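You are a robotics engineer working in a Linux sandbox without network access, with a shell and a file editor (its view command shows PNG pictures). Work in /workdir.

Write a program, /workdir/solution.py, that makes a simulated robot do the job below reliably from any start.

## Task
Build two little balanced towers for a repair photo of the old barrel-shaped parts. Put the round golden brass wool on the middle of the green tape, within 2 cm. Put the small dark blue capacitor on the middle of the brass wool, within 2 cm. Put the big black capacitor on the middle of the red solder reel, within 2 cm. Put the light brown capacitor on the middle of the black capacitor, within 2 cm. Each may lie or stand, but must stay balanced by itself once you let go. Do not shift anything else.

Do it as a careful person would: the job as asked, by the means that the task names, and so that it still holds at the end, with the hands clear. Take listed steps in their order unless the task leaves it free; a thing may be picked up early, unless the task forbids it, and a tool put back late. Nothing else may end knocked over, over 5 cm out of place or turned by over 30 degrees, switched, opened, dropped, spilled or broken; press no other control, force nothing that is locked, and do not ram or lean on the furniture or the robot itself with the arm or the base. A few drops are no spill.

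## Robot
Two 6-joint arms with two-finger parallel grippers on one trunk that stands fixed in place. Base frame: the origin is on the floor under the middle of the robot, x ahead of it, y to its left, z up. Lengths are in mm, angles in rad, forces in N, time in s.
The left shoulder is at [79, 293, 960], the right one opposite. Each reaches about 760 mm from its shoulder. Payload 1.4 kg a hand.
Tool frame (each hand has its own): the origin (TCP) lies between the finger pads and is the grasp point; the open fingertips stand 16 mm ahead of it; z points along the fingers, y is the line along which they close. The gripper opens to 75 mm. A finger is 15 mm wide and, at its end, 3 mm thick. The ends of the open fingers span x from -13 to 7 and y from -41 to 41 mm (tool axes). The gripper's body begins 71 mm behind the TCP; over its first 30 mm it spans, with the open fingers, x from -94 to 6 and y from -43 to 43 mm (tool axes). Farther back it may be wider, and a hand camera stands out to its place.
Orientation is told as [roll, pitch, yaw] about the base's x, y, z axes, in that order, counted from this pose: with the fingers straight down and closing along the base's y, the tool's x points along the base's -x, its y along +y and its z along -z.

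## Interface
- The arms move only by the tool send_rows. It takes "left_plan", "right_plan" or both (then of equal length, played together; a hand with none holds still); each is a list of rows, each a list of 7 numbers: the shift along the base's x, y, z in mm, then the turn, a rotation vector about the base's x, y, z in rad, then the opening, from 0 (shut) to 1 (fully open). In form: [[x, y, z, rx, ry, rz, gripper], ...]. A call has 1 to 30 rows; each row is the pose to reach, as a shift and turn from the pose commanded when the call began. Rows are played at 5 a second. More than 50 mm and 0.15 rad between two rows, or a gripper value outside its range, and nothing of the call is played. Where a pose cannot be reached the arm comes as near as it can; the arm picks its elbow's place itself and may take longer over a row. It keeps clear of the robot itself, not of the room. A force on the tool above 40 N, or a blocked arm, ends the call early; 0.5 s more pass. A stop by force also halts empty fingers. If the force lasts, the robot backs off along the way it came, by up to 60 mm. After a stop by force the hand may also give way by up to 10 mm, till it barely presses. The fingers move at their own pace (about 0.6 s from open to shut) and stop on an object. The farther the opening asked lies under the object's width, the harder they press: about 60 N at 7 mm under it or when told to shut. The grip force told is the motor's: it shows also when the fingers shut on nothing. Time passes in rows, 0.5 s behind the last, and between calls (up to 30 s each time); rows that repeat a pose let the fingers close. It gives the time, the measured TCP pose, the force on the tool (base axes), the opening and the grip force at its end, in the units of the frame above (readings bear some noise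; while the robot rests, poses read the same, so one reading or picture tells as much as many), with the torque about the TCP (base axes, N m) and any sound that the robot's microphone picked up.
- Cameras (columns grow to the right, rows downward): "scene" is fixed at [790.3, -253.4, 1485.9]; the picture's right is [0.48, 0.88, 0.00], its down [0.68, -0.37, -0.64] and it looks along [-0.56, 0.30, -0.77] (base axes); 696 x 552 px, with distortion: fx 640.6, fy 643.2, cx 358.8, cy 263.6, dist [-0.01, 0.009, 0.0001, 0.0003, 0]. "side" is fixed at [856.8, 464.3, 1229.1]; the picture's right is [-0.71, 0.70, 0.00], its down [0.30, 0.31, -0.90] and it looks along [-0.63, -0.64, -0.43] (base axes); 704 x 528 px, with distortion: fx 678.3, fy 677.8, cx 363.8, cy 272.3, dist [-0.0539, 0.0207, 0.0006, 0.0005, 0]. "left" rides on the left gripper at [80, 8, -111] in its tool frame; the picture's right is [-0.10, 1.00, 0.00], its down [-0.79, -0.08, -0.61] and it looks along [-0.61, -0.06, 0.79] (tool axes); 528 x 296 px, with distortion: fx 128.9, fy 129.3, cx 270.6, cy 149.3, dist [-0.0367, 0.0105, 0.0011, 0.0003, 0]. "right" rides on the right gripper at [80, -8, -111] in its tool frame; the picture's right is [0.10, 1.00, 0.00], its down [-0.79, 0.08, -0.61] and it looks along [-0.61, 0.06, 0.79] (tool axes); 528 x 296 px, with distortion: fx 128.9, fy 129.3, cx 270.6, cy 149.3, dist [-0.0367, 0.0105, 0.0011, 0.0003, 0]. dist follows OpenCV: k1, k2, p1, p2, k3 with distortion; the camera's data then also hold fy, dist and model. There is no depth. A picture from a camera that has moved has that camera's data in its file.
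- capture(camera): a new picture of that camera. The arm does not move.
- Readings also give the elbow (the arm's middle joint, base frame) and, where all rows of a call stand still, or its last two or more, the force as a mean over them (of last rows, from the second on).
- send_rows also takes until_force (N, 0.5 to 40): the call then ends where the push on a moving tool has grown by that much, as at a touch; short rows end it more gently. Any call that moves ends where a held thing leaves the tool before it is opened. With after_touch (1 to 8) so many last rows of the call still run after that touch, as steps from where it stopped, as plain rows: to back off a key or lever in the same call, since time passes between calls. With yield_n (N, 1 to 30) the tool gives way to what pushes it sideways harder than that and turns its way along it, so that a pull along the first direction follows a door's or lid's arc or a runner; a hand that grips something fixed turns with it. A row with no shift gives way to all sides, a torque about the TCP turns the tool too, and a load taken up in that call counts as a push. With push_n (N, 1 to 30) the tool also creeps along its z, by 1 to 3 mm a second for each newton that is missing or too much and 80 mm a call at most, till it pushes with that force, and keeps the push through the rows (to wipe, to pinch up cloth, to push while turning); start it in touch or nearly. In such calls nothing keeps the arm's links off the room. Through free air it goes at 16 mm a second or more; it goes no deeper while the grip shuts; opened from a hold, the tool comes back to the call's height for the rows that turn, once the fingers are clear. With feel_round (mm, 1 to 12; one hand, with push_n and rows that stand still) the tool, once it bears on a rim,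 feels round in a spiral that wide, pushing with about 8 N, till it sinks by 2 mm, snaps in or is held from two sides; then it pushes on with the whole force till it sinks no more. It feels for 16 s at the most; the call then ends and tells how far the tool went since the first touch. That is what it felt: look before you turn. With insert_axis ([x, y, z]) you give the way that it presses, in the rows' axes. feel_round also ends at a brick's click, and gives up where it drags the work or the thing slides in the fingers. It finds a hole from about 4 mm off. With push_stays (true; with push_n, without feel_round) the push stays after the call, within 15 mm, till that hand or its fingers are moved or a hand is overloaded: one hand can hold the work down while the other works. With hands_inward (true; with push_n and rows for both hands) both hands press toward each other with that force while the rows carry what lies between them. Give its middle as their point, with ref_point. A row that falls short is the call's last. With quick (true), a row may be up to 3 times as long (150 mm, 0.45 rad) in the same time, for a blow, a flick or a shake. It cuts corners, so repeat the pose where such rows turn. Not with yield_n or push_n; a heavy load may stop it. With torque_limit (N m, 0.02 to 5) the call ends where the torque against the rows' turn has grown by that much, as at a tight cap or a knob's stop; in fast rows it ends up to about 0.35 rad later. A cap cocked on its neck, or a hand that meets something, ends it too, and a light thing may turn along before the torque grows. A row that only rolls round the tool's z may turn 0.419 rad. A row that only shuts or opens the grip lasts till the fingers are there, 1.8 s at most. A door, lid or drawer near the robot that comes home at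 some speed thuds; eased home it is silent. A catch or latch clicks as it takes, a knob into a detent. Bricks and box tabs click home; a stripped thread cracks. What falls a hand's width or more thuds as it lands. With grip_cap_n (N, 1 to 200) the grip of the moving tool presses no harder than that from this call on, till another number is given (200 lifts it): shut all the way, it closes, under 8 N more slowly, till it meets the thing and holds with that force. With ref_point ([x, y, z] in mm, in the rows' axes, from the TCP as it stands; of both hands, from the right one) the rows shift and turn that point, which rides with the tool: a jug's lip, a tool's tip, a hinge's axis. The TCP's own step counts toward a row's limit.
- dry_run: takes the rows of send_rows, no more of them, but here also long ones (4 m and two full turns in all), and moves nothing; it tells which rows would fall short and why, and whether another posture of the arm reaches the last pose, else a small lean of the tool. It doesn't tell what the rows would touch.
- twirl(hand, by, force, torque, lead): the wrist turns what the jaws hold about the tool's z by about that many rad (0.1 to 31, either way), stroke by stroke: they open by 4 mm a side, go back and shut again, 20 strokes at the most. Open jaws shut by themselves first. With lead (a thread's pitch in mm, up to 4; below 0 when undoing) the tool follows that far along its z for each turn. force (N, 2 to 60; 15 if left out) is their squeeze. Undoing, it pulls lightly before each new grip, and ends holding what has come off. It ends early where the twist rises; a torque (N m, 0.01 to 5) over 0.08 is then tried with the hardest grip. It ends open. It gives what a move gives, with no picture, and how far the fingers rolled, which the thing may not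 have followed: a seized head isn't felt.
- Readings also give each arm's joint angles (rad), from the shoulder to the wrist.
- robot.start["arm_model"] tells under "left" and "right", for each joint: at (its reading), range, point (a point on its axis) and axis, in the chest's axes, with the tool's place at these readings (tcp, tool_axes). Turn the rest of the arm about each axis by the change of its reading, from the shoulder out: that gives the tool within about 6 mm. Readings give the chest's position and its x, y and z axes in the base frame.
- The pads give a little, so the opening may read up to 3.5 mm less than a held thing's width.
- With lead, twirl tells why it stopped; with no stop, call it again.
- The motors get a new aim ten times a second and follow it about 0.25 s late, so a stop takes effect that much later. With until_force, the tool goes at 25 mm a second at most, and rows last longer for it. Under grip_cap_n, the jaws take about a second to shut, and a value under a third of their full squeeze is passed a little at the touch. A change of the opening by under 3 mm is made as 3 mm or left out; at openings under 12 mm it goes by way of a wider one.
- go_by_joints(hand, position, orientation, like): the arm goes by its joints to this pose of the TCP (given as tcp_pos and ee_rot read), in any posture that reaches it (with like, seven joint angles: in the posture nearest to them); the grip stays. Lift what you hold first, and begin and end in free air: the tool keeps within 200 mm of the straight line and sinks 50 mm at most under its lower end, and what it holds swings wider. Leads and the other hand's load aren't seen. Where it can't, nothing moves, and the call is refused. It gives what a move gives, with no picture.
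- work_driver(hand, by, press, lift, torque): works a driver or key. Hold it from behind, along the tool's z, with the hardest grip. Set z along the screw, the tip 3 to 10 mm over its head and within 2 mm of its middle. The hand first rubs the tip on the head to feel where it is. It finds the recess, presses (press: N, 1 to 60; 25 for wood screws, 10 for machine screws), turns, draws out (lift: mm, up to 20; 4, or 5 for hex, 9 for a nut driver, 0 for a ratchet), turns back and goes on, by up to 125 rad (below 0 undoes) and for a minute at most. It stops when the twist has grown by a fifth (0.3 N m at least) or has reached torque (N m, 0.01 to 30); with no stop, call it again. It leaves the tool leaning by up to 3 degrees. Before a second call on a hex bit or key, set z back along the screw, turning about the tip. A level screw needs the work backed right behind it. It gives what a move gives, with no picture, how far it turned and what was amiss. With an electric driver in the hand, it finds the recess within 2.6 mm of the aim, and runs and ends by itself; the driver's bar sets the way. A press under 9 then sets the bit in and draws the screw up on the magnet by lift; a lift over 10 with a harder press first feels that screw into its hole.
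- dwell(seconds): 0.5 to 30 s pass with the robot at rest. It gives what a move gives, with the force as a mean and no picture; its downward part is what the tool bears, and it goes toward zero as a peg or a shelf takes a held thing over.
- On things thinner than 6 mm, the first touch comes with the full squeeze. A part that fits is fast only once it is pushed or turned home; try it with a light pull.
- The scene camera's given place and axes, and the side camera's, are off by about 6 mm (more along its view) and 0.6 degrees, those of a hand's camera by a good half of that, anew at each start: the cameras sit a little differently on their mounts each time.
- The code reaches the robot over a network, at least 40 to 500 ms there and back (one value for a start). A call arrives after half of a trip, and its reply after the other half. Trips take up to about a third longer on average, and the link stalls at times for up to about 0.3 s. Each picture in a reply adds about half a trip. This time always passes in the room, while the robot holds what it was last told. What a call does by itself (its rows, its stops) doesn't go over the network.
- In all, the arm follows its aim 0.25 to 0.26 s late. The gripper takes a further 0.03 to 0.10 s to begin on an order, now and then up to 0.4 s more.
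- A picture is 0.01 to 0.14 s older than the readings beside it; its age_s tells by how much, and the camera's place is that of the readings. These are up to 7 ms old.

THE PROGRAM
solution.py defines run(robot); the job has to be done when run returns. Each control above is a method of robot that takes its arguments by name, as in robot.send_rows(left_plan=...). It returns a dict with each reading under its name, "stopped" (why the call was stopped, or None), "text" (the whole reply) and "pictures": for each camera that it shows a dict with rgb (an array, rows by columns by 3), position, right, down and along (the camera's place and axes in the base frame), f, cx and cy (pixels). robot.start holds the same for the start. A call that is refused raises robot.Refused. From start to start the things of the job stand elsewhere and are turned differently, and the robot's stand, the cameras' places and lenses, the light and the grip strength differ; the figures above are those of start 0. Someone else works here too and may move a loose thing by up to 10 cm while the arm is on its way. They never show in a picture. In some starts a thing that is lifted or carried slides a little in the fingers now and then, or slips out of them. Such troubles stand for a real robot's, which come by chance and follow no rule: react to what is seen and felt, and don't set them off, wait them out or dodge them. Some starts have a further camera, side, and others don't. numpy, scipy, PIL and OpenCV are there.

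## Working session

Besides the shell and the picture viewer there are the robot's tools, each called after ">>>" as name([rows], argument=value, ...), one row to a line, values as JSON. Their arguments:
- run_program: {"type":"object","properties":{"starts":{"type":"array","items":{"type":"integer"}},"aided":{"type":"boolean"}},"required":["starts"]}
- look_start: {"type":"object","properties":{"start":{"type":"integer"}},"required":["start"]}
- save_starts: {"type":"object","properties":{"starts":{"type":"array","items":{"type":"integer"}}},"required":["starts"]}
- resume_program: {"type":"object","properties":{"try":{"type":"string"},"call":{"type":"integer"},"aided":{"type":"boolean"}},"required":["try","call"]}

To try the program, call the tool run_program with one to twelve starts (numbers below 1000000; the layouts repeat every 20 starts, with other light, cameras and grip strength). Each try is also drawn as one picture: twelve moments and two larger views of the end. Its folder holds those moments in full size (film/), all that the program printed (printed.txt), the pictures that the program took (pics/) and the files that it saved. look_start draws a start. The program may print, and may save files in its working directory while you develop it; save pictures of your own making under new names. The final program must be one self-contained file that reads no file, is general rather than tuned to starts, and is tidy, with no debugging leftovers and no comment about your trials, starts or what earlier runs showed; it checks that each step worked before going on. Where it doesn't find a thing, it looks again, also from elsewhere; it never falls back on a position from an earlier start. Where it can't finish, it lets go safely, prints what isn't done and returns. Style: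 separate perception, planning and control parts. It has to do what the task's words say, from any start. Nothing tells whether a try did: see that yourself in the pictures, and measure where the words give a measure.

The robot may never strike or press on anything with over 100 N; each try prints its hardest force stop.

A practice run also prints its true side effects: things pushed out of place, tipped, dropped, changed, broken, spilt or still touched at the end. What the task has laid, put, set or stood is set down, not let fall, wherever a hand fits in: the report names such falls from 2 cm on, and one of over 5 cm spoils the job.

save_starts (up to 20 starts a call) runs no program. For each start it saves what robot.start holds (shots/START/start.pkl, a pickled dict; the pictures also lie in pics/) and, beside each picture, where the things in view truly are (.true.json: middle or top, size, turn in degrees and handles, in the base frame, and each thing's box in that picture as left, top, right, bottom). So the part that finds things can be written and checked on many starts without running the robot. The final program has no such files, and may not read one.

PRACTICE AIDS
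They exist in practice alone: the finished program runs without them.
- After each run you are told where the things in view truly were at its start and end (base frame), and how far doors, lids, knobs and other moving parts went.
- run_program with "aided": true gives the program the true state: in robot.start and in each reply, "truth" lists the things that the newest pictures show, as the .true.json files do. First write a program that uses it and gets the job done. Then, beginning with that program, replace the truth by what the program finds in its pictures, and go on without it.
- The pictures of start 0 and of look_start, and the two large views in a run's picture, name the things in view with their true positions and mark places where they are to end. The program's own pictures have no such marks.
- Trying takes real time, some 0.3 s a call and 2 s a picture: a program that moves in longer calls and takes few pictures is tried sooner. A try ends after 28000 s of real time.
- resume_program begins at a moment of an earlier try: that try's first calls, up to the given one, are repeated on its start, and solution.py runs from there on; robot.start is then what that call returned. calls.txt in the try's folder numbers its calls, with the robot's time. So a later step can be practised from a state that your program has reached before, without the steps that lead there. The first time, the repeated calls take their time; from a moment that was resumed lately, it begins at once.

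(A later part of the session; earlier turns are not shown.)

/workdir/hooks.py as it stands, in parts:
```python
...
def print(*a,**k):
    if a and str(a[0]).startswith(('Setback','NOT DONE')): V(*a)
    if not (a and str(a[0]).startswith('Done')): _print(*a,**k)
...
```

View /workdir/runs/039_start424/film.png

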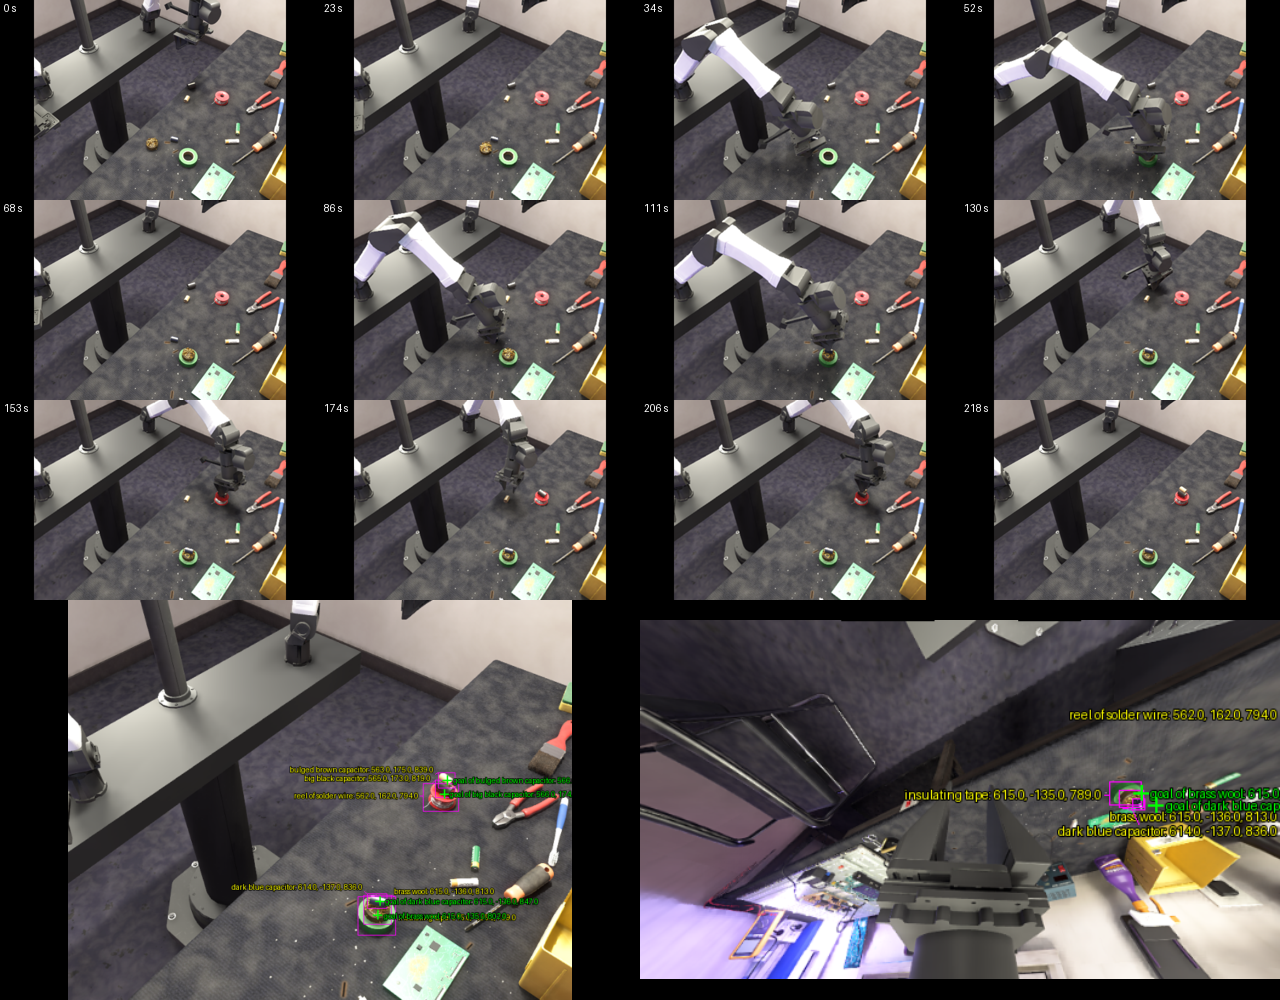

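>>> run_program(starts=[430,431,432,433,434,435,436,437,438,439])

```text
start 430: the program ran to its end; ended at 271 s after 139 calls; force stops 0; side effects: none; picture: runs/040_start430/film.png
truly, at the start (base frame, mm): brass wool middle [446.0, -247.0, 794.0], turned 83.0 degrees; insulating tape middle [586.0, -163.0, 789.0], turned 117.0 degrees; dark blue capacitor middle [504.0, -71.0, 788.0], turned 172.0 degrees; big black capacitor middle [570.0, 73.0, 791.0], turned -143.0 degrees; reel of solder wire middle [602.0, 0.0, 794.0], turned -90.0 degrees; bulged brown capacitor middle [466.0, 91.0, 789.0], turned 22.0 degrees; green penlight cell middle [690.0, 30.0, 787.0], turned -66.0 degrees; cement resistor middle [700.0, -320.0, 784.0], turned -20.0 degrees; pliers middle [697.0, 211.0, 788.0], turned -106.0 degrees; white penlight cell middle [698.0, -32.0, 787.0], turned -138.0 degrees; green timing board middle [730.0, -210.0, 785.0], turned -90.0 degrees
truly, at the end (base frame, mm): brass wool middle [583.0, -164.0, 813.0], turned 82.0 degrees; insulating tape middle [586.0, -163.0, 789.0], turned 117.0 degrees; dark blue capacitor middle [587.0, -164.0, 836.0], turned -169.0 degrees; big black capacitor middle [601.0, 12.0, 819.0], turned -151.0 degrees; reel of solder wire middle [602.0, 0.0, 794.0], turned -90.0 degrees; bulged brown capacitor middle [604.0, 14.0, 839.0], turned 31.0 degrees
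truly, parts that move: flux remover spray trigger turns from 0 (shut) to 20 (open) degrees: -0 at the start, -0 to -0 on the way, -0 at the end; soldering station switch turns from -12 (shut) to 12 (open) degrees: -12 at the start, -12 to -12 on the way, -12 at the end; desk fan speed dial turns from 0 (shut) to 120 (open) degrees: 0 at the start, 0 to 0 on the way, 0 at the end; desk fan vanes turns from 0 (shut) to 180 (open) degrees: 0 at the start, 0 to 0 on the way, 0 at the end
Done: the brass wool on the middle of the green tape.
Done: the dark blue capacitor on the middle of the brass wool.
Done: the big black capacitor on the middle of the red reel.
Done: the light brown capacitor on the middle of the big black capacitor.

start 431: the program ran to its end; ended at 281 s after 141 calls; force stops 0; side effects: none; picture: runs/040_start431/film.png
truly, at the start (base frame, mm): brass wool middle [471.0, -113.0, 794.0], turned -65.0 degrees; insulating tape middle [517.0, -27.0, 789.0], turned 86.0 degrees; dark blue capacitor middle [449.0, -35.0, 788.0], turned 128.0 degrees; big black capacitor middle [462.0, 232.0, 791.0], turned -52.0 degrees; reel of solder wire middle [547.0, 121.0, 794.0], turned -110.0 degrees; bulged brown capacitor middle [438.0, 149.0, 789.0], turned 82.0 degrees; test socket switch middle [370.0, -700.0, 690.0], turned to 12.0 degrees (shut -12.0, open 12.0); spare cord plug middle [525.0, -704.0, 787.0], turned -90.0 degrees; green penlight cell middle [640.0, 130.0, 787.0], turned -66.0 degrees; brass spring middle [407.0, -802.0, 805.0], turned 118.0 degrees; rosin stick middle [436.0, -799.0, 808.0], turned -92.0 degrees; white penlight cell middle [648.0, 68.0, 787.0], turned -138.0 degrees; black parts tin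 middle [442.0, -801.0, 791.0], turned -90.0 degrees
truly, at the end (base frame, mm): brass wool middle [515.0, -28.0, 813.0], turned -75.0 degrees; insulating tape middle [517.0, -27.0, 789.0], turned 86.0 degrees; dark blue capacitor middle [513.0, -25.0, 836.0], turned 140.0 degrees; big black capacitor middle [545.0, 134.0, 819.0], turned -21.0 degrees; reel of solder wire middle [547.0, 121.0, 794.0], turned -110.0 degrees; bulged brown capacitor middle [541.0, 137.0, 839.0], turned 158.0 degrees; test socket switch middle [370.0, -700.0, 690.0], turned to 12.0 degrees (shut -12.0, open 12.0); spare cord plug middle [525.0, -704.0, 787.0], turned -90.0 degrees; dusting brush middle [637.0, 540.0, 788.0], turned -89.0 degrees; brass spring middle [407.0, -802.0, 805.0], turned 118.0 degrees; rosin stick middle [436.0, -799.0, 808.0], turned -92.0 degrees; pliers middle [647.0, 311.0, 788.0], turned -106.0 degrees
truly, parts that move: test socket switch turns from -12 (shut) to 12 (open) degrees: 12 at the start, 12 to 12 on the way, 12 at the end; desk fan speed dial turns from 0 (shut) to 120 (open) degrees: 0 at the start, 0 to 0 on the way, 0 at the end; desk fan vanes turns from 0 (shut) to 180 (open) degrees: 0 at the start, 0 to 0 on the way, 0 at the end
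Setback: the brass wool does not lie as it did.
Done: the brass wool on the middle of the green tape.
Done: the dark blue capacitor on the middle of the brass wool.
Done: the big black capacitor on the middle of the red reel.
Done: the light brown capacitor on the middle of the big black capacitor.

start 432: the program ran to its end; ended at 275 s after 134 calls; force stops 0; side effects: none; picture: runs/040_start432/film.png
truly, at the start (base frame, mm): brass wool middle [321.0, -59.0, 794.0], turned -89.0 degrees; insulating tape middle [501.0, -85.0, 789.0], turned -6.0 degrees; dark blue capacitor middle [362.0, 94.0, 788.0], turned 18.0 degrees; big black capacitor middle [342.0, 188.0, 791.0], turned 92.0 degrees; reel of solder wire middle [484.0, 37.0, 794.0], turned 101.0 degrees; bulged brown capacitor middle [382.0, 139.0, 789.0], turned 65.0 degrees; pliers middle [597.0, 261.0, 788.0], turned -106.0 degrees; green penlight cell middle [590.0, 80.0, 787.0], turned -66.0 degrees; white penlight cell middle [598.0, 18.0, 787.0], turned -138.0 degrees; green timing board middle [630.0, -160.0, 785.0], turned -90.0 degrees; cement resistor middle [600.0, -270.0, 784.0], turned -20.0 degrees; flux brush middle [685.0, 250.0, 788.0], turned -77.0 degrees; cross screwdriver middle [675.0, 35.0, 795.0], turned -107.0 degrees; dusting brush middle [587.0, 490.0, 788.0], turned -89.0 degrees
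truly, at the end (base frame, mm): brass wool middle [499.0, -87.0, 813.0], turned -100.0 degrees; insulating tape middle [501.0, -85.0, 789.0], turned -6.0 degrees; dark blue capacitor middle [499.0, -88.0, 836.0], turned 30.0 degrees; big black capacitor middle [497.0, 28.0, 819.0], turned 149.0 degrees; reel of solder wire middle [484.0, 38.0, 794.0], turned 101.0 degrees; bulged brown capacitor middle [495.0, 31.0, 839.0], turned -31.0 degrees; dusting brush middle [587.0, 490.0, 788.0], turned -89.0 degrees; pliers middle [597.0, 261.0, 788.0], turned -106.0 degrees; cement resistor middle [600.0, -270.0, 784.0], turned -20.0 degrees; sponge middle [560.0, 690.0, 796.0]; spare cord plug middle [475.0, -754.0, 787.0], turned -90.0 degrees
truly, parts that move: flux remover spray trigger turns from 0 (shut) to 20 (open) degrees: -0 at the start, -0 to -0 on the way, -0 at the end; top drawer chest drawer slides from 0 (shut) to 315 (open) mm: 0 at the start, 0 to 0 on the way, 0 at the end; desk fan speed dial turns from 0 (shut) to 120 (open) degrees: 0 at the start, 0 to 0 on the way, 0 at the end; desk fan vanes turns from 0 (shut) to 180 (open) degrees: 0 at the start, 0 to 0 on the way, 0 at the end
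Done: the brass wool on the middle of the green tape.
Done: the dark blue capacitor on the middle of the brass wool.
Done: the big black capacitor on the middle of the red reel.
Done: the light brown capacitor on the middle of the big black capacitor.

start 433: the program ran to its end; ended at 258 s after 139 calls; force stops 0; side effects: none; picture: runs/040_start433/film.png
truly, at the start (base frame, mm): brass wool middle [389.0, -91.0, 794.0], turned 77.0 degrees; insulating tape middle [571.0, -207.0, 789.0], turned -125.0 degrees; dark blue capacitor middle [494.0, 83.0, 788.0], turned -155.0 degrees; big black capacitor middle [432.0, 93.0, 791.0], turned 20.0 degrees; reel of solder wire middle [575.0, 0.0, 794.0], turned -91.0 degrees; bulged brown capacitor middle [365.0, 23.0, 789.0], turned -87.0 degrees; pliers middle [647.0, 211.0, 788.0], turned -106.0 degrees; green penlight cell middle [640.0, 30.0, 787.0], turned -66.0 degrees; white penlight cell middle [648.0, -32.0, 787.0], turned -138.0 degrees; green timing board middle [680.0, -210.0, 785.0], turned -90.0 degrees; cement resistor middle [650.0, -320.0, 784.0], turned -20.0 degrees
truly, at the end (base frame, mm): brass wool middle [569.0, -207.0, 813.0], turned 57.0 degrees; insulating tape middle [571.0, -207.0, 789.0], turned -125.0 degrees; dark blue capacitor middle [574.0, -209.0, 836.0], turned -171.0 degrees; big black capacitor middle [567.0, 11.0, 819.0], turned -29.0 degrees; reel of solder wire middle [575.0, 0.0, 794.0], turned -91.0 degrees; bulged brown capacitor middle [568.0, 12.0, 839.0], turned -29.0 degrees; dusting brush middle [637.0, 440.0, 788.0], turned -89.0 degrees; sponge middle [610.0, 640.0, 796.0]
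truly, parts that move: soldering station switch turns from -12 (shut) to 12 (open) degrees: -12 at the start, -12 to -12 on the way, -12 at the end; flux remover spray trigger turns from 0 (shut) to 20 (open) degrees: -0 at the start, -0 to -0 on the way, -0 at the end; temperature dial turns from -120 (shut) to 120 (open) degrees: -120 at the start, -120 to -120 on the way, -120 at the end; desk fan speed dial turns from 0 (shut) to 120 (open) degrees: 0 at the start, 0 to 0 on the way, 0 at the end; desk fan vanes turns from 0 (shut) to 180 (open) degrees: 0 at the start, 0 to 0 on the way, 0 at the end
Done: the brass wool on the middle of the green tape.
Done: the dark blue capacitor on the middle of the brass wool.
Done: the big black capacitor on the middle of the red reel.
Done: the light brown capacitor on the middle of the big black capacitor.

start 434: the program ran to its end; ended at 306 s after 145 calls; force stops 0; side effects: none; picture: runs/040_start434/film.png
truly, at the start (base frame, mm): brass wool middle [450.0, 81.0, 794.0], turned -10.0 degrees; insulating tape middle [506.0, -53.0, 789.0], turned -1.0 degrees; dark blue capacitor middle [413.0, 26.0, 788.0], turned 178.0 degrees; big black capacitor middle [372.0, 218.0, 791.0], turned -174.0 degrees; reel of solder wire middle [548.0, 88.0, 794.0], turned 80.0 degrees; bulged brown capacitor middle [378.0, 78.0, 789.0], turned -12.0 degrees; pliers middle [647.0, 311.0, 788.0], turned -106.0 degrees; white penlight cell middle [648.0, 68.0, 787.0], turned -138.0 degrees; green penlight cell middle [640.0, 130.0, 787.0], turned -66.0 degrees; cement resistor middle [650.0, -220.0, 784.0], turned -20.0 degrees
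truly, at the end (base frame, mm): brass wool middle [506.0, -54.0, 813.0], turned -34.0 degrees; insulating tape middle [506.0, -53.0, 789.0], turned -1.0 degrees; dark blue capacitor middle [510.0, -53.0, 836.0], turned -150.0 degrees; big black capacitor middle [558.0, 74.0, 819.0], turned 160.0 degrees; reel of solder wire middle [548.0, 88.0, 794.0], turned 80.0 degrees; bulged brown capacitor middle [558.0, 74.0, 839.0], turned -21.0 degrees; dusting brush middle [637.0, 540.0, 788.0], turned -89.0 degrees; spare cord plug middle [525.0, -704.0, 787.0], turned -90.0 degrees; brass spring middle [407.0, -802.0, 805.0], turned 118.0 degrees; rosin stick middle [436.0, -799.0, 808.0], turned -92.0 degrees; pliers middle [647.0, 311.0, 788.0], turned -106.0 degrees
truly, parts that move: test socket switch turns from -12 (shut) to 12 (open) degrees: 12 at the start, 12 to 12 on the way, 12 at the end; desk fan speed dial turns from 0 (shut) to 120 (open) degrees: 0 at the start, 0 to 0 on the way, 0 at the end; flux remover spray trigger turns from 0 (shut) to 20 (open) degrees: -0 at the start, -0 to -0 on the way, -0 at the end; soldering station switch turns from -12 (shut) to 12 (open) degrees: -12 at the start, -12 to -12 on the way, -12 at the end; desk fan vanes turns from 0 (shut) to 180 (open) degrees: 0 at the start, 0 to 0 on the way, 0 at the end
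Setback: the brass wool does not lie as it did.
Done: the brass wool on the middle of the green tape.
Done: the dark blue capacitor on the middle of the brass wool.
Done: the big black capacitor on the middle of the red reel.
Done: the light brown capacitor on the middle of the big black capacitor.

start 435: the program ran to its end; ended at 297 s after 136 calls; force stops 0; side effects: none; picture: runs/040_start435/film.png
truly, at the start (base frame, mm): brass wool middle [513.0, -159.0, 794.0], turned 93.0 degrees; insulating tape middle [558.0, -70.0, 789.0], turned 123.0 degrees; dark blue capacitor middle [390.0, 115.0, 788.0], turned 67.0 degrees; big black capacitor middle [406.0, -68.0, 791.0], turned -43.0 degrees; reel of solder wire middle [550.0, 117.0, 794.0], turned 95.0 degrees; bulged brown capacitor middle [421.0, 8.0, 789.0], turned -118.0 degrees; green penlight cell middle [640.0, 80.0, 787.0], turned -66.0 degrees; white penlight cell middle [648.0, 18.0, 787.0], turned -138.0 degrees; pliers middle [647.0, 261.0, 788.0], turned -106.0 degrees; test socket switch middle [370.0, -750.0, 690.0], turned to 12.0 degrees (shut -12.0, open 12.0)
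truly, at the end (base frame, mm): brass wool middle [560.0, -68.0, 813.0], turned 102.0 degrees; insulating tape middle [558.0, -70.0, 789.0], turned 123.0 degrees; dark blue capacitor middle [559.0, -70.0, 836.0], turned 29.0 degrees; big black capacitor middle [556.0, 108.0, 819.0], turned -21.0 degrees; reel of solder wire middle [550.0, 117.0, 794.0], turned 95.0 degrees; bulged brown capacitor middle [559.0, 109.0, 839.0], turned -20.0 degrees; dusting brush middle [637.0, 490.0, 788.0], turned -89.0 degrees
truly, parts that move: test socket switch turns from -12 (shut) to 12 (open) degrees: 12 at the start, 12 to 12 on the way, 12 at the end; soldering station switch turns from -12 (shut) to 12 (open) degrees: -12 at the start, -12 to -12 on the way, -12 at the end; temperature dial turns from -120 (shut) to 120 (open) degrees: -120 at the start, -120 to -120 on the way, -120 at the end; flux remover spray trigger turns from 0 (shut) to 20 (open) degrees: -0 at the start, -0 to -0 on the way, -0 at the end; desk fan speed dial turns from 0 (shut) to 120 (open) degrees: 0 at the start, 0 to 0 on the way, 0 at the end; desk fan vanes turns from 0 (shut) to 180 (open) degrees: 0 at the start, 0 to 0 on the way, 0 at the end
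Done: the brass wool on the middle of the green tape.
Done: the dark blue capacitor on the middle of the brass wool.
Done: the big black capacitor on the middle of the red reel.
Done: the light brown capacitor on the middle of the big black capacitor.

start 436: the program ran to its end; ended at 300 s after 149 calls; force stops 0; side effects: none; picture: runs/040_start436/film.png
truly, at the start (base frame, mm): brass wool middle [498.0, 4.0, 794.0], turned 55.0 degrees; insulating tape middle [491.0, -100.0, 789.0], turned 12.0 degrees; dark blue capacitor middle [333.0, 68.0, 788.0], turned -88.0 degrees; big black capacitor middle [348.0, 153.0, 791.0], turned 96.0 degrees; reel of solder wire middle [437.0, 210.0, 794.0], turned 85.0 degrees; bulged brown capacitor middle [466.0, 73.0, 789.0], turned -55.0 degrees; green penlight cell middle [590.0, 130.0, 787.0], turned -66.0 degrees; white penlight cell middle [598.0, 68.0, 787.0], turned -138.0 degrees; spare cord plug middle [475.0, -704.0, 787.0], turned -90.0 degrees; test socket switch middle [320.0, -700.0, 690.0], turned to 12.0 degrees (shut -12.0, open 12.0); pliers middle [597.0, 311.0, 788.0], turned -106.0 degrees; cement resistor middle [600.0, -220.0, 784.0], turned -20.0 degrees; brass spring middle [357.0, -802.0, 805.0], turned 118.0 degrees; soldering iron cord middle [663.0, -371.0, 786.0]; rosin stick middle [386.0, -799.0, 808.0], turned -92.0 degrees; black parts tin middle [392.0, -801.0, 791.0], turned -90.0 degrees
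truly, at the end (base frame, mm): brass wool middle [490.0, -102.0, 813.0], turned 33.0 degrees; insulating tape middle [491.0, -100.0, 789.0], turned 12.0 degrees; dark blue capacitor middle [492.0, -103.0, 836.0], turned -160.0 degrees; big black capacitor middle [445.0, 200.0, 819.0], turned 170.0 degrees; reel of solder wire middle [437.0, 210.0, 794.0], turned 85.0 degrees; bulged brown capacitor middle [441.0, 202.0, 839.0], turned -10.0 degrees; dusting brush middle [587.0, 540.0, 788.0], turned -89.0 degrees; spare cord plug middle [475.0, -704.0, 787.0], turned -90.0 degrees; pliers middle [597.0, 311.0, 788.0], turned -106.0 degrees; brass spring middle [357.0, -802.0, 805.0], turned 118.0 degrees; rosin stick middle [386.0, -799.0, 808.0], turned -92.0 degrees; black parts tin middle [392.0, -801.0, 791.0], turned -90.0 degrees
truly, parts that move: test socket switch turns from -12 (shut) to 12 (open) degrees: 12 at the start, 12 to 12 on the way, 12 at the end; desk fan speed dial turns from 0 (shut) to 120 (open) degrees: 0 at the start, 0 to 0 on the way, 0 at the end; soldering station switch turns from -12 (shut) to 12 (open) degrees: -12 at the start, -12 to -12 on the way, -12 at the end; flux remover spray trigger turns from 0 (shut) to 20 (open) degrees: -0 at the start, -0 to -0 on the way, -0 at the end
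Setback: the brass wool has been moved.
Done: the brass wool on the middle of the green tape.
Done: the dark blue capacitor on the middle of the brass wool.
Done: the big black capacitor on the middle of the red reel.
Done: the light brown capacitor on the middle of the big black capacitor.

start 437: the program ran to its end; ended at 294 s after 137 calls; force stops 0; side effects: none; picture: runs/040_start437/film.png
truly, at the start (base frame, mm): brass wool middle [462.0, -71.0, 794.0], turned 147.0 degrees; insulating tape middle [606.0, -180.0, 789.0], turned -69.0 degrees; dark blue capacitor middle [418.0, -13.0, 788.0], turned -15.0 degrees; big black capacitor middle [432.0, 51.0, 791.0], turned -101.0 degrees; reel of solder wire middle [576.0, 65.0, 794.0], turned -25.0 degrees; bulged brown capacitor middle [433.0, 98.0, 789.0], turned -178.0 degrees; green penlight cell middle [690.0, 30.0, 787.0], turned -66.0 degrees; pliers middle [697.0, 211.0, 788.0], turned -106.0 degrees
truly, at the end (base frame, mm): brass wool middle [604.0, -181.0, 813.0], turned 127.0 degrees; insulating tape middle [606.0, -180.0, 789.0], turned -69.0 degrees; dark blue capacitor middle [607.0, -182.0, 836.0], turned 10.0 degrees; big black capacitor middle [562.0, 63.0, 819.0], turned -29.0 degrees; reel of solder wire middle [576.0, 65.0, 794.0], turned -25.0 degrees; bulged brown capacitor middle [559.0, 66.0, 839.0], turned 151.0 degrees
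truly, parts that move: soldering station switch turns from -12 (shut) to 12 (open) degrees: -12 at the start, -12 to -12 on the way, -12 at the end; flux remover spray trigger turns from 0 (shut) to 20 (open) degrees: -0 at the start, -0 to -0 on the way, -0 at the end; desk fan speed dial turns from 0 (shut) to 120 (open) degrees: 0 at the start, 0 to 0 on the way, 0 at the end; desk fan vanes turns from 0 (shut) to 180 (open) degrees: 0 at the start, 0 to 0 on the way, 0 at the end
Done: the brass wool on the middle of the green tape.
Done: the dark blue capacitor on the middle of the brass wool.
Done: the big black capacitor on the middle of the red reel.
Done: the light brown capacitor on the middle of the big black capacitor.

start 438: the program ran to its end; ended at 301 s after 146 calls; force stops 0; side effects: none; picture: runs/040_start438/film.png
truly, at the start (base frame, mm): brass wool middle [366.0, -155.0, 794.0], turned 109.0 degrees; insulating tape middle [489.0, -106.0, 789.0], turned 1.0 degrees; dark blue capacitor middle [311.0, -60.0, 788.0], turned 130.0 degrees; big black capacitor middle [443.0, 29.0, 791.0], turned -127.0 degrees; reel of solder wire middle [458.0, 174.0, 794.0], turned -51.0 degrees; bulged brown capacitor middle [333.0, 162.0, 789.0], turned 25.0 degrees; green penlight cell middle [590.0, 80.0, 787.0], turned -66.0 degrees; pliers middle [597.0, 261.0, 788.0], turned -106.0 degrees; cement resistor middle [600.0, -270.0, 784.0], turned -20.0 degrees; green timing board middle [630.0, -160.0, 785.0], turned -90.0 degrees; white penlight cell middle [598.0, 18.0, 787.0], turned -138.0 degrees; cross screwdriver middle [675.0, 35.0, 795.0], turned -107.0 degrees
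truly, at the end (base frame, mm): brass wool middle [487.0, -107.0, 813.0], turned 118.0 degrees; insulating tape middle [489.0, -106.0, 789.0], turned 1.0 degrees; dark blue capacitor middle [491.0, -107.0, 836.0], turned 20.0 degrees; big black capacitor middle [445.0, 177.0, 819.0], turned 161.0 degrees; reel of solder wire middle [458.0, 173.0, 794.0], turned -50.0 degrees; bulged brown capacitor middle [443.0, 178.0, 839.0], turned -21.0 degrees; dusting brush middle [587.0, 490.0, 788.0], turned -89.0 degrees; pliers middle [597.0, 261.0, 788.0], turned -106.0 degrees; cement resistor middle [600.0, -270.0, 784.0], turned -20.0 degrees; sponge middle [560.0, 690.0, 796.0]; spare cord plug middle [475.0, -754.0, 787.0], turned -90.0 degrees; soldering iron cord middle [663.0, -421.0, 786.0]
truly, parts that move: soldering station switch turns from -12 (shut) to 12 (open) degrees: -12 at the start, -12 to -12 on the way, -12 at the end; flux remover spray trigger turns from 0 (shut) to 20 (open) degrees: -0 at the start, -0 to -0 on the way, -0 at the end; desk fan speed dial turns from 0 (shut) to 120 (open) degrees: 0 at the start, 0 to 0 on the way, 0 at the end; desk fan vanes turns from 0 (shut) to 180 (open) degrees: 0 at the start, 0 to 0 on the way, 0 at the end
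Setback: the brass wool does not lie as it did.
Done: the brass wool on the middle of the green tape.
Done: the dark blue capacitor on the middle of the brass wool.
Done: the big black capacitor on the middle of the red reel.
Done: the light brown capacitor on the middle of the big black capacitor.

start 439: the program ran to its end; ended at 294 s after 157 calls; force stops 0; side effects: none; picture: runs/040_start439/film.png
truly, at the start (base frame, mm): brass wool middle [458.0, 30.0, 794.0], turned -77.0 degrees; insulating tape middle [541.0, -112.0, 789.0], turned 61.0 degrees; dark blue capacitor middle [360.0, -36.0, 788.0], turned -118.0 degrees; big black capacitor middle [500.0, 185.0, 791.0], turned 94.0 degrees; reel of solder wire middle [570.0, 67.0, 794.0], turned -97.0 degrees; bulged brown capacitor middle [429.0, 87.0, 789.0], turned 16.0 degrees; pliers middle [647.0, 261.0, 788.0], turned -106.0 degrees; green penlight cell middle [640.0, 80.0, 787.0], turned -66.0 degrees; white penlight cell middle [648.0, 18.0, 787.0], turned -138.0 degrees; green timing board middle [680.0, -160.0, 785.0], turned -90.0 degrees; cement resistor middle [650.0, -270.0, 784.0], turned -20.0 degrees; flux brush middle [735.0, 250.0, 788.0], turned -77.0 degrees; cross screwdriver middle [725.0, 35.0, 795.0], turned -107.0 degrees
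truly, at the end (base frame, mm): brass wool middle [539.0, -114.0, 813.0], turned -96.0 degrees; insulating tape middle [541.0, -112.0, 789.0], turned 62.0 degrees; dark blue capacitor middle [540.0, -115.0, 836.0], turned -160.0 degrees; big black capacitor middle [567.0, 77.0, 819.0], turned 160.0 degrees; reel of solder wire middle [570.0, 67.0, 794.0], turned -97.0 degrees; bulged brown capacitor middle [566.0, 79.0, 839.0], turned -20.0 degrees; dusting brush middle [637.0, 490.0, 788.0], turned -89.0 degrees; test socket switch middle [370.0, -750.0, 690.0], turned to 12.0 degrees (shut -12.0, open 12.0)
truly, parts that move: test socket switch turns from -12 (shut) to 12 (open) degrees: 12 at the start, 12 to 12 on the way, 12 at the end; flux remover spray trigger turns from 0 (shut) to 20 (open) degrees: -0 at the start, -0 to -0 on the way, -0 at the end; soldering station switch turns from -12 (shut) to 12 (open) degrees: -12 at the start, -12 to -12 on the way, -12 at the end; desk fan speed dial turns from 0 (shut) to 120 (open) degrees: 0 at the start, 0 to 0 on the way, 0 at the end; desk fan vanes turns from 0 (shut) to 180 (open) degrees: 0 at the start, 0 to 0 on the way, 0 at the end
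Setback: the brass wool does not lie as it did.
Done: the brass wool on the middle of the green tape.
Done: the dark blue capacitor on the middle of the brass wool.
Done: the big black capacitor on the middle of the red reel.
Done: the light brown capacitor on the middle of the big black capacitor.
```

View /workdir/runs/040_start434/film.png

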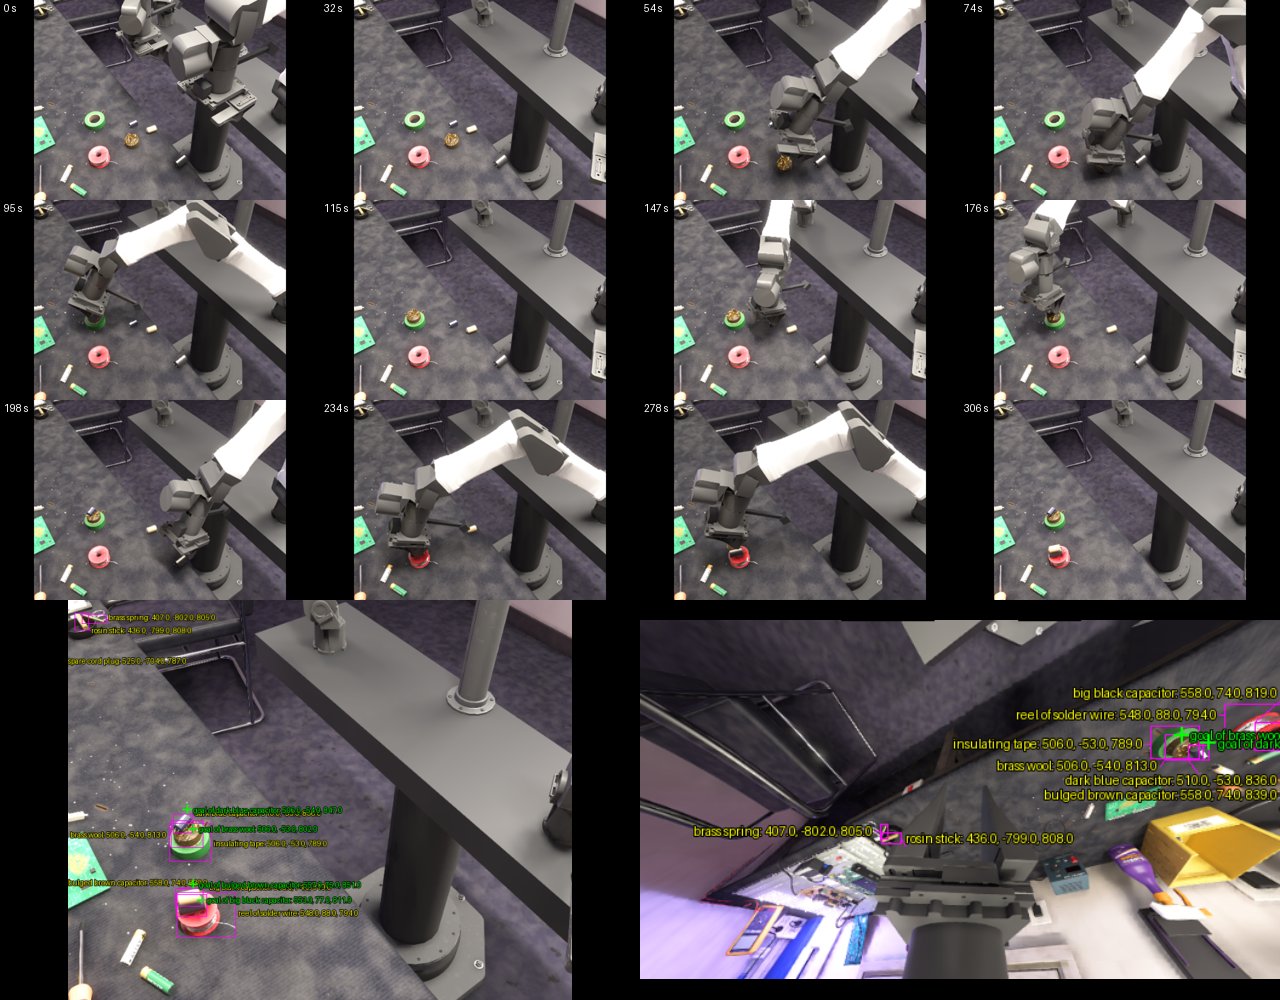

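```bash
cd /workdir; python3 - <<'E'
import numpy as np
d={430:[(583,-164),(586,-163),(587,-164),(601,12),(602,0),(604,14)],
431:[(515,-28),(517,-27),(513,-25),(545,134),(547,121),(541,137)],
432:[(499,-87),(501,-85),(499,-88),(497,28),(484,38),(495,31)],
433:[(569,-207),(571,-207),(574,-209),(567,11),(575,0),(568,12)],
434:[(506,-54),(506,-53),(510,-53),(558,74),(548,88),(558,74)],
435:[(560,-68),(558,-70),(559,-70),(556,108),(550,117),(559,109)],
436:[(490,-102),(491,-100),(492,-103),(445,200),(437,210),(441,202)],
437:[(604,-181),(606,-180),(607,-182),(562,63),(576,65),(559,66)],
438:[(487,-107),(489,-106),(491,-107),(445,177),(458,173),(443,178)],
439:[(539,-114),(541,-112),(540,-115),(567,77),(570,67),(566,79)]}
for s,v in d.items():
    w,t,b,k,r,n=map(np.array,v); f=lambda a,c:round(float(np.linalg.norm(a-c)),1)
    print(s,'wool',f(w,t),'blue',f(b,w),'black',f(k,r),'brown',f(n,k))
E
cmp solution.py old/solution_039.py && echo unchanged
```

```text
430 wool 3.2 blue 4.0 black 12.0 brown 3.6
431 wool 2.2 blue 3.6 black 13.2 brown 5.0
432 wool 2.8 blue 1.0 black 16.4 brown 3.6
433 wool 2.0 blue 5.4 black 13.6 brown 1.4
434 wool 1.0 blue 4.1 black 17.2 brown 0.0
435 wool 2.8 blue 2.2 black 10.8 brown 3.2
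436 wool 2.2 blue 2.2 black 12.8 brown 4.5
437 wool 2.2 blue 3.2 black 14.1 brown 4.2
438 wool 2.2 blue 4.0 black 13.6 brown 2.2
439 wool 2.8 blue 1.4 black 10.4 brown 2.2
unchanged
```

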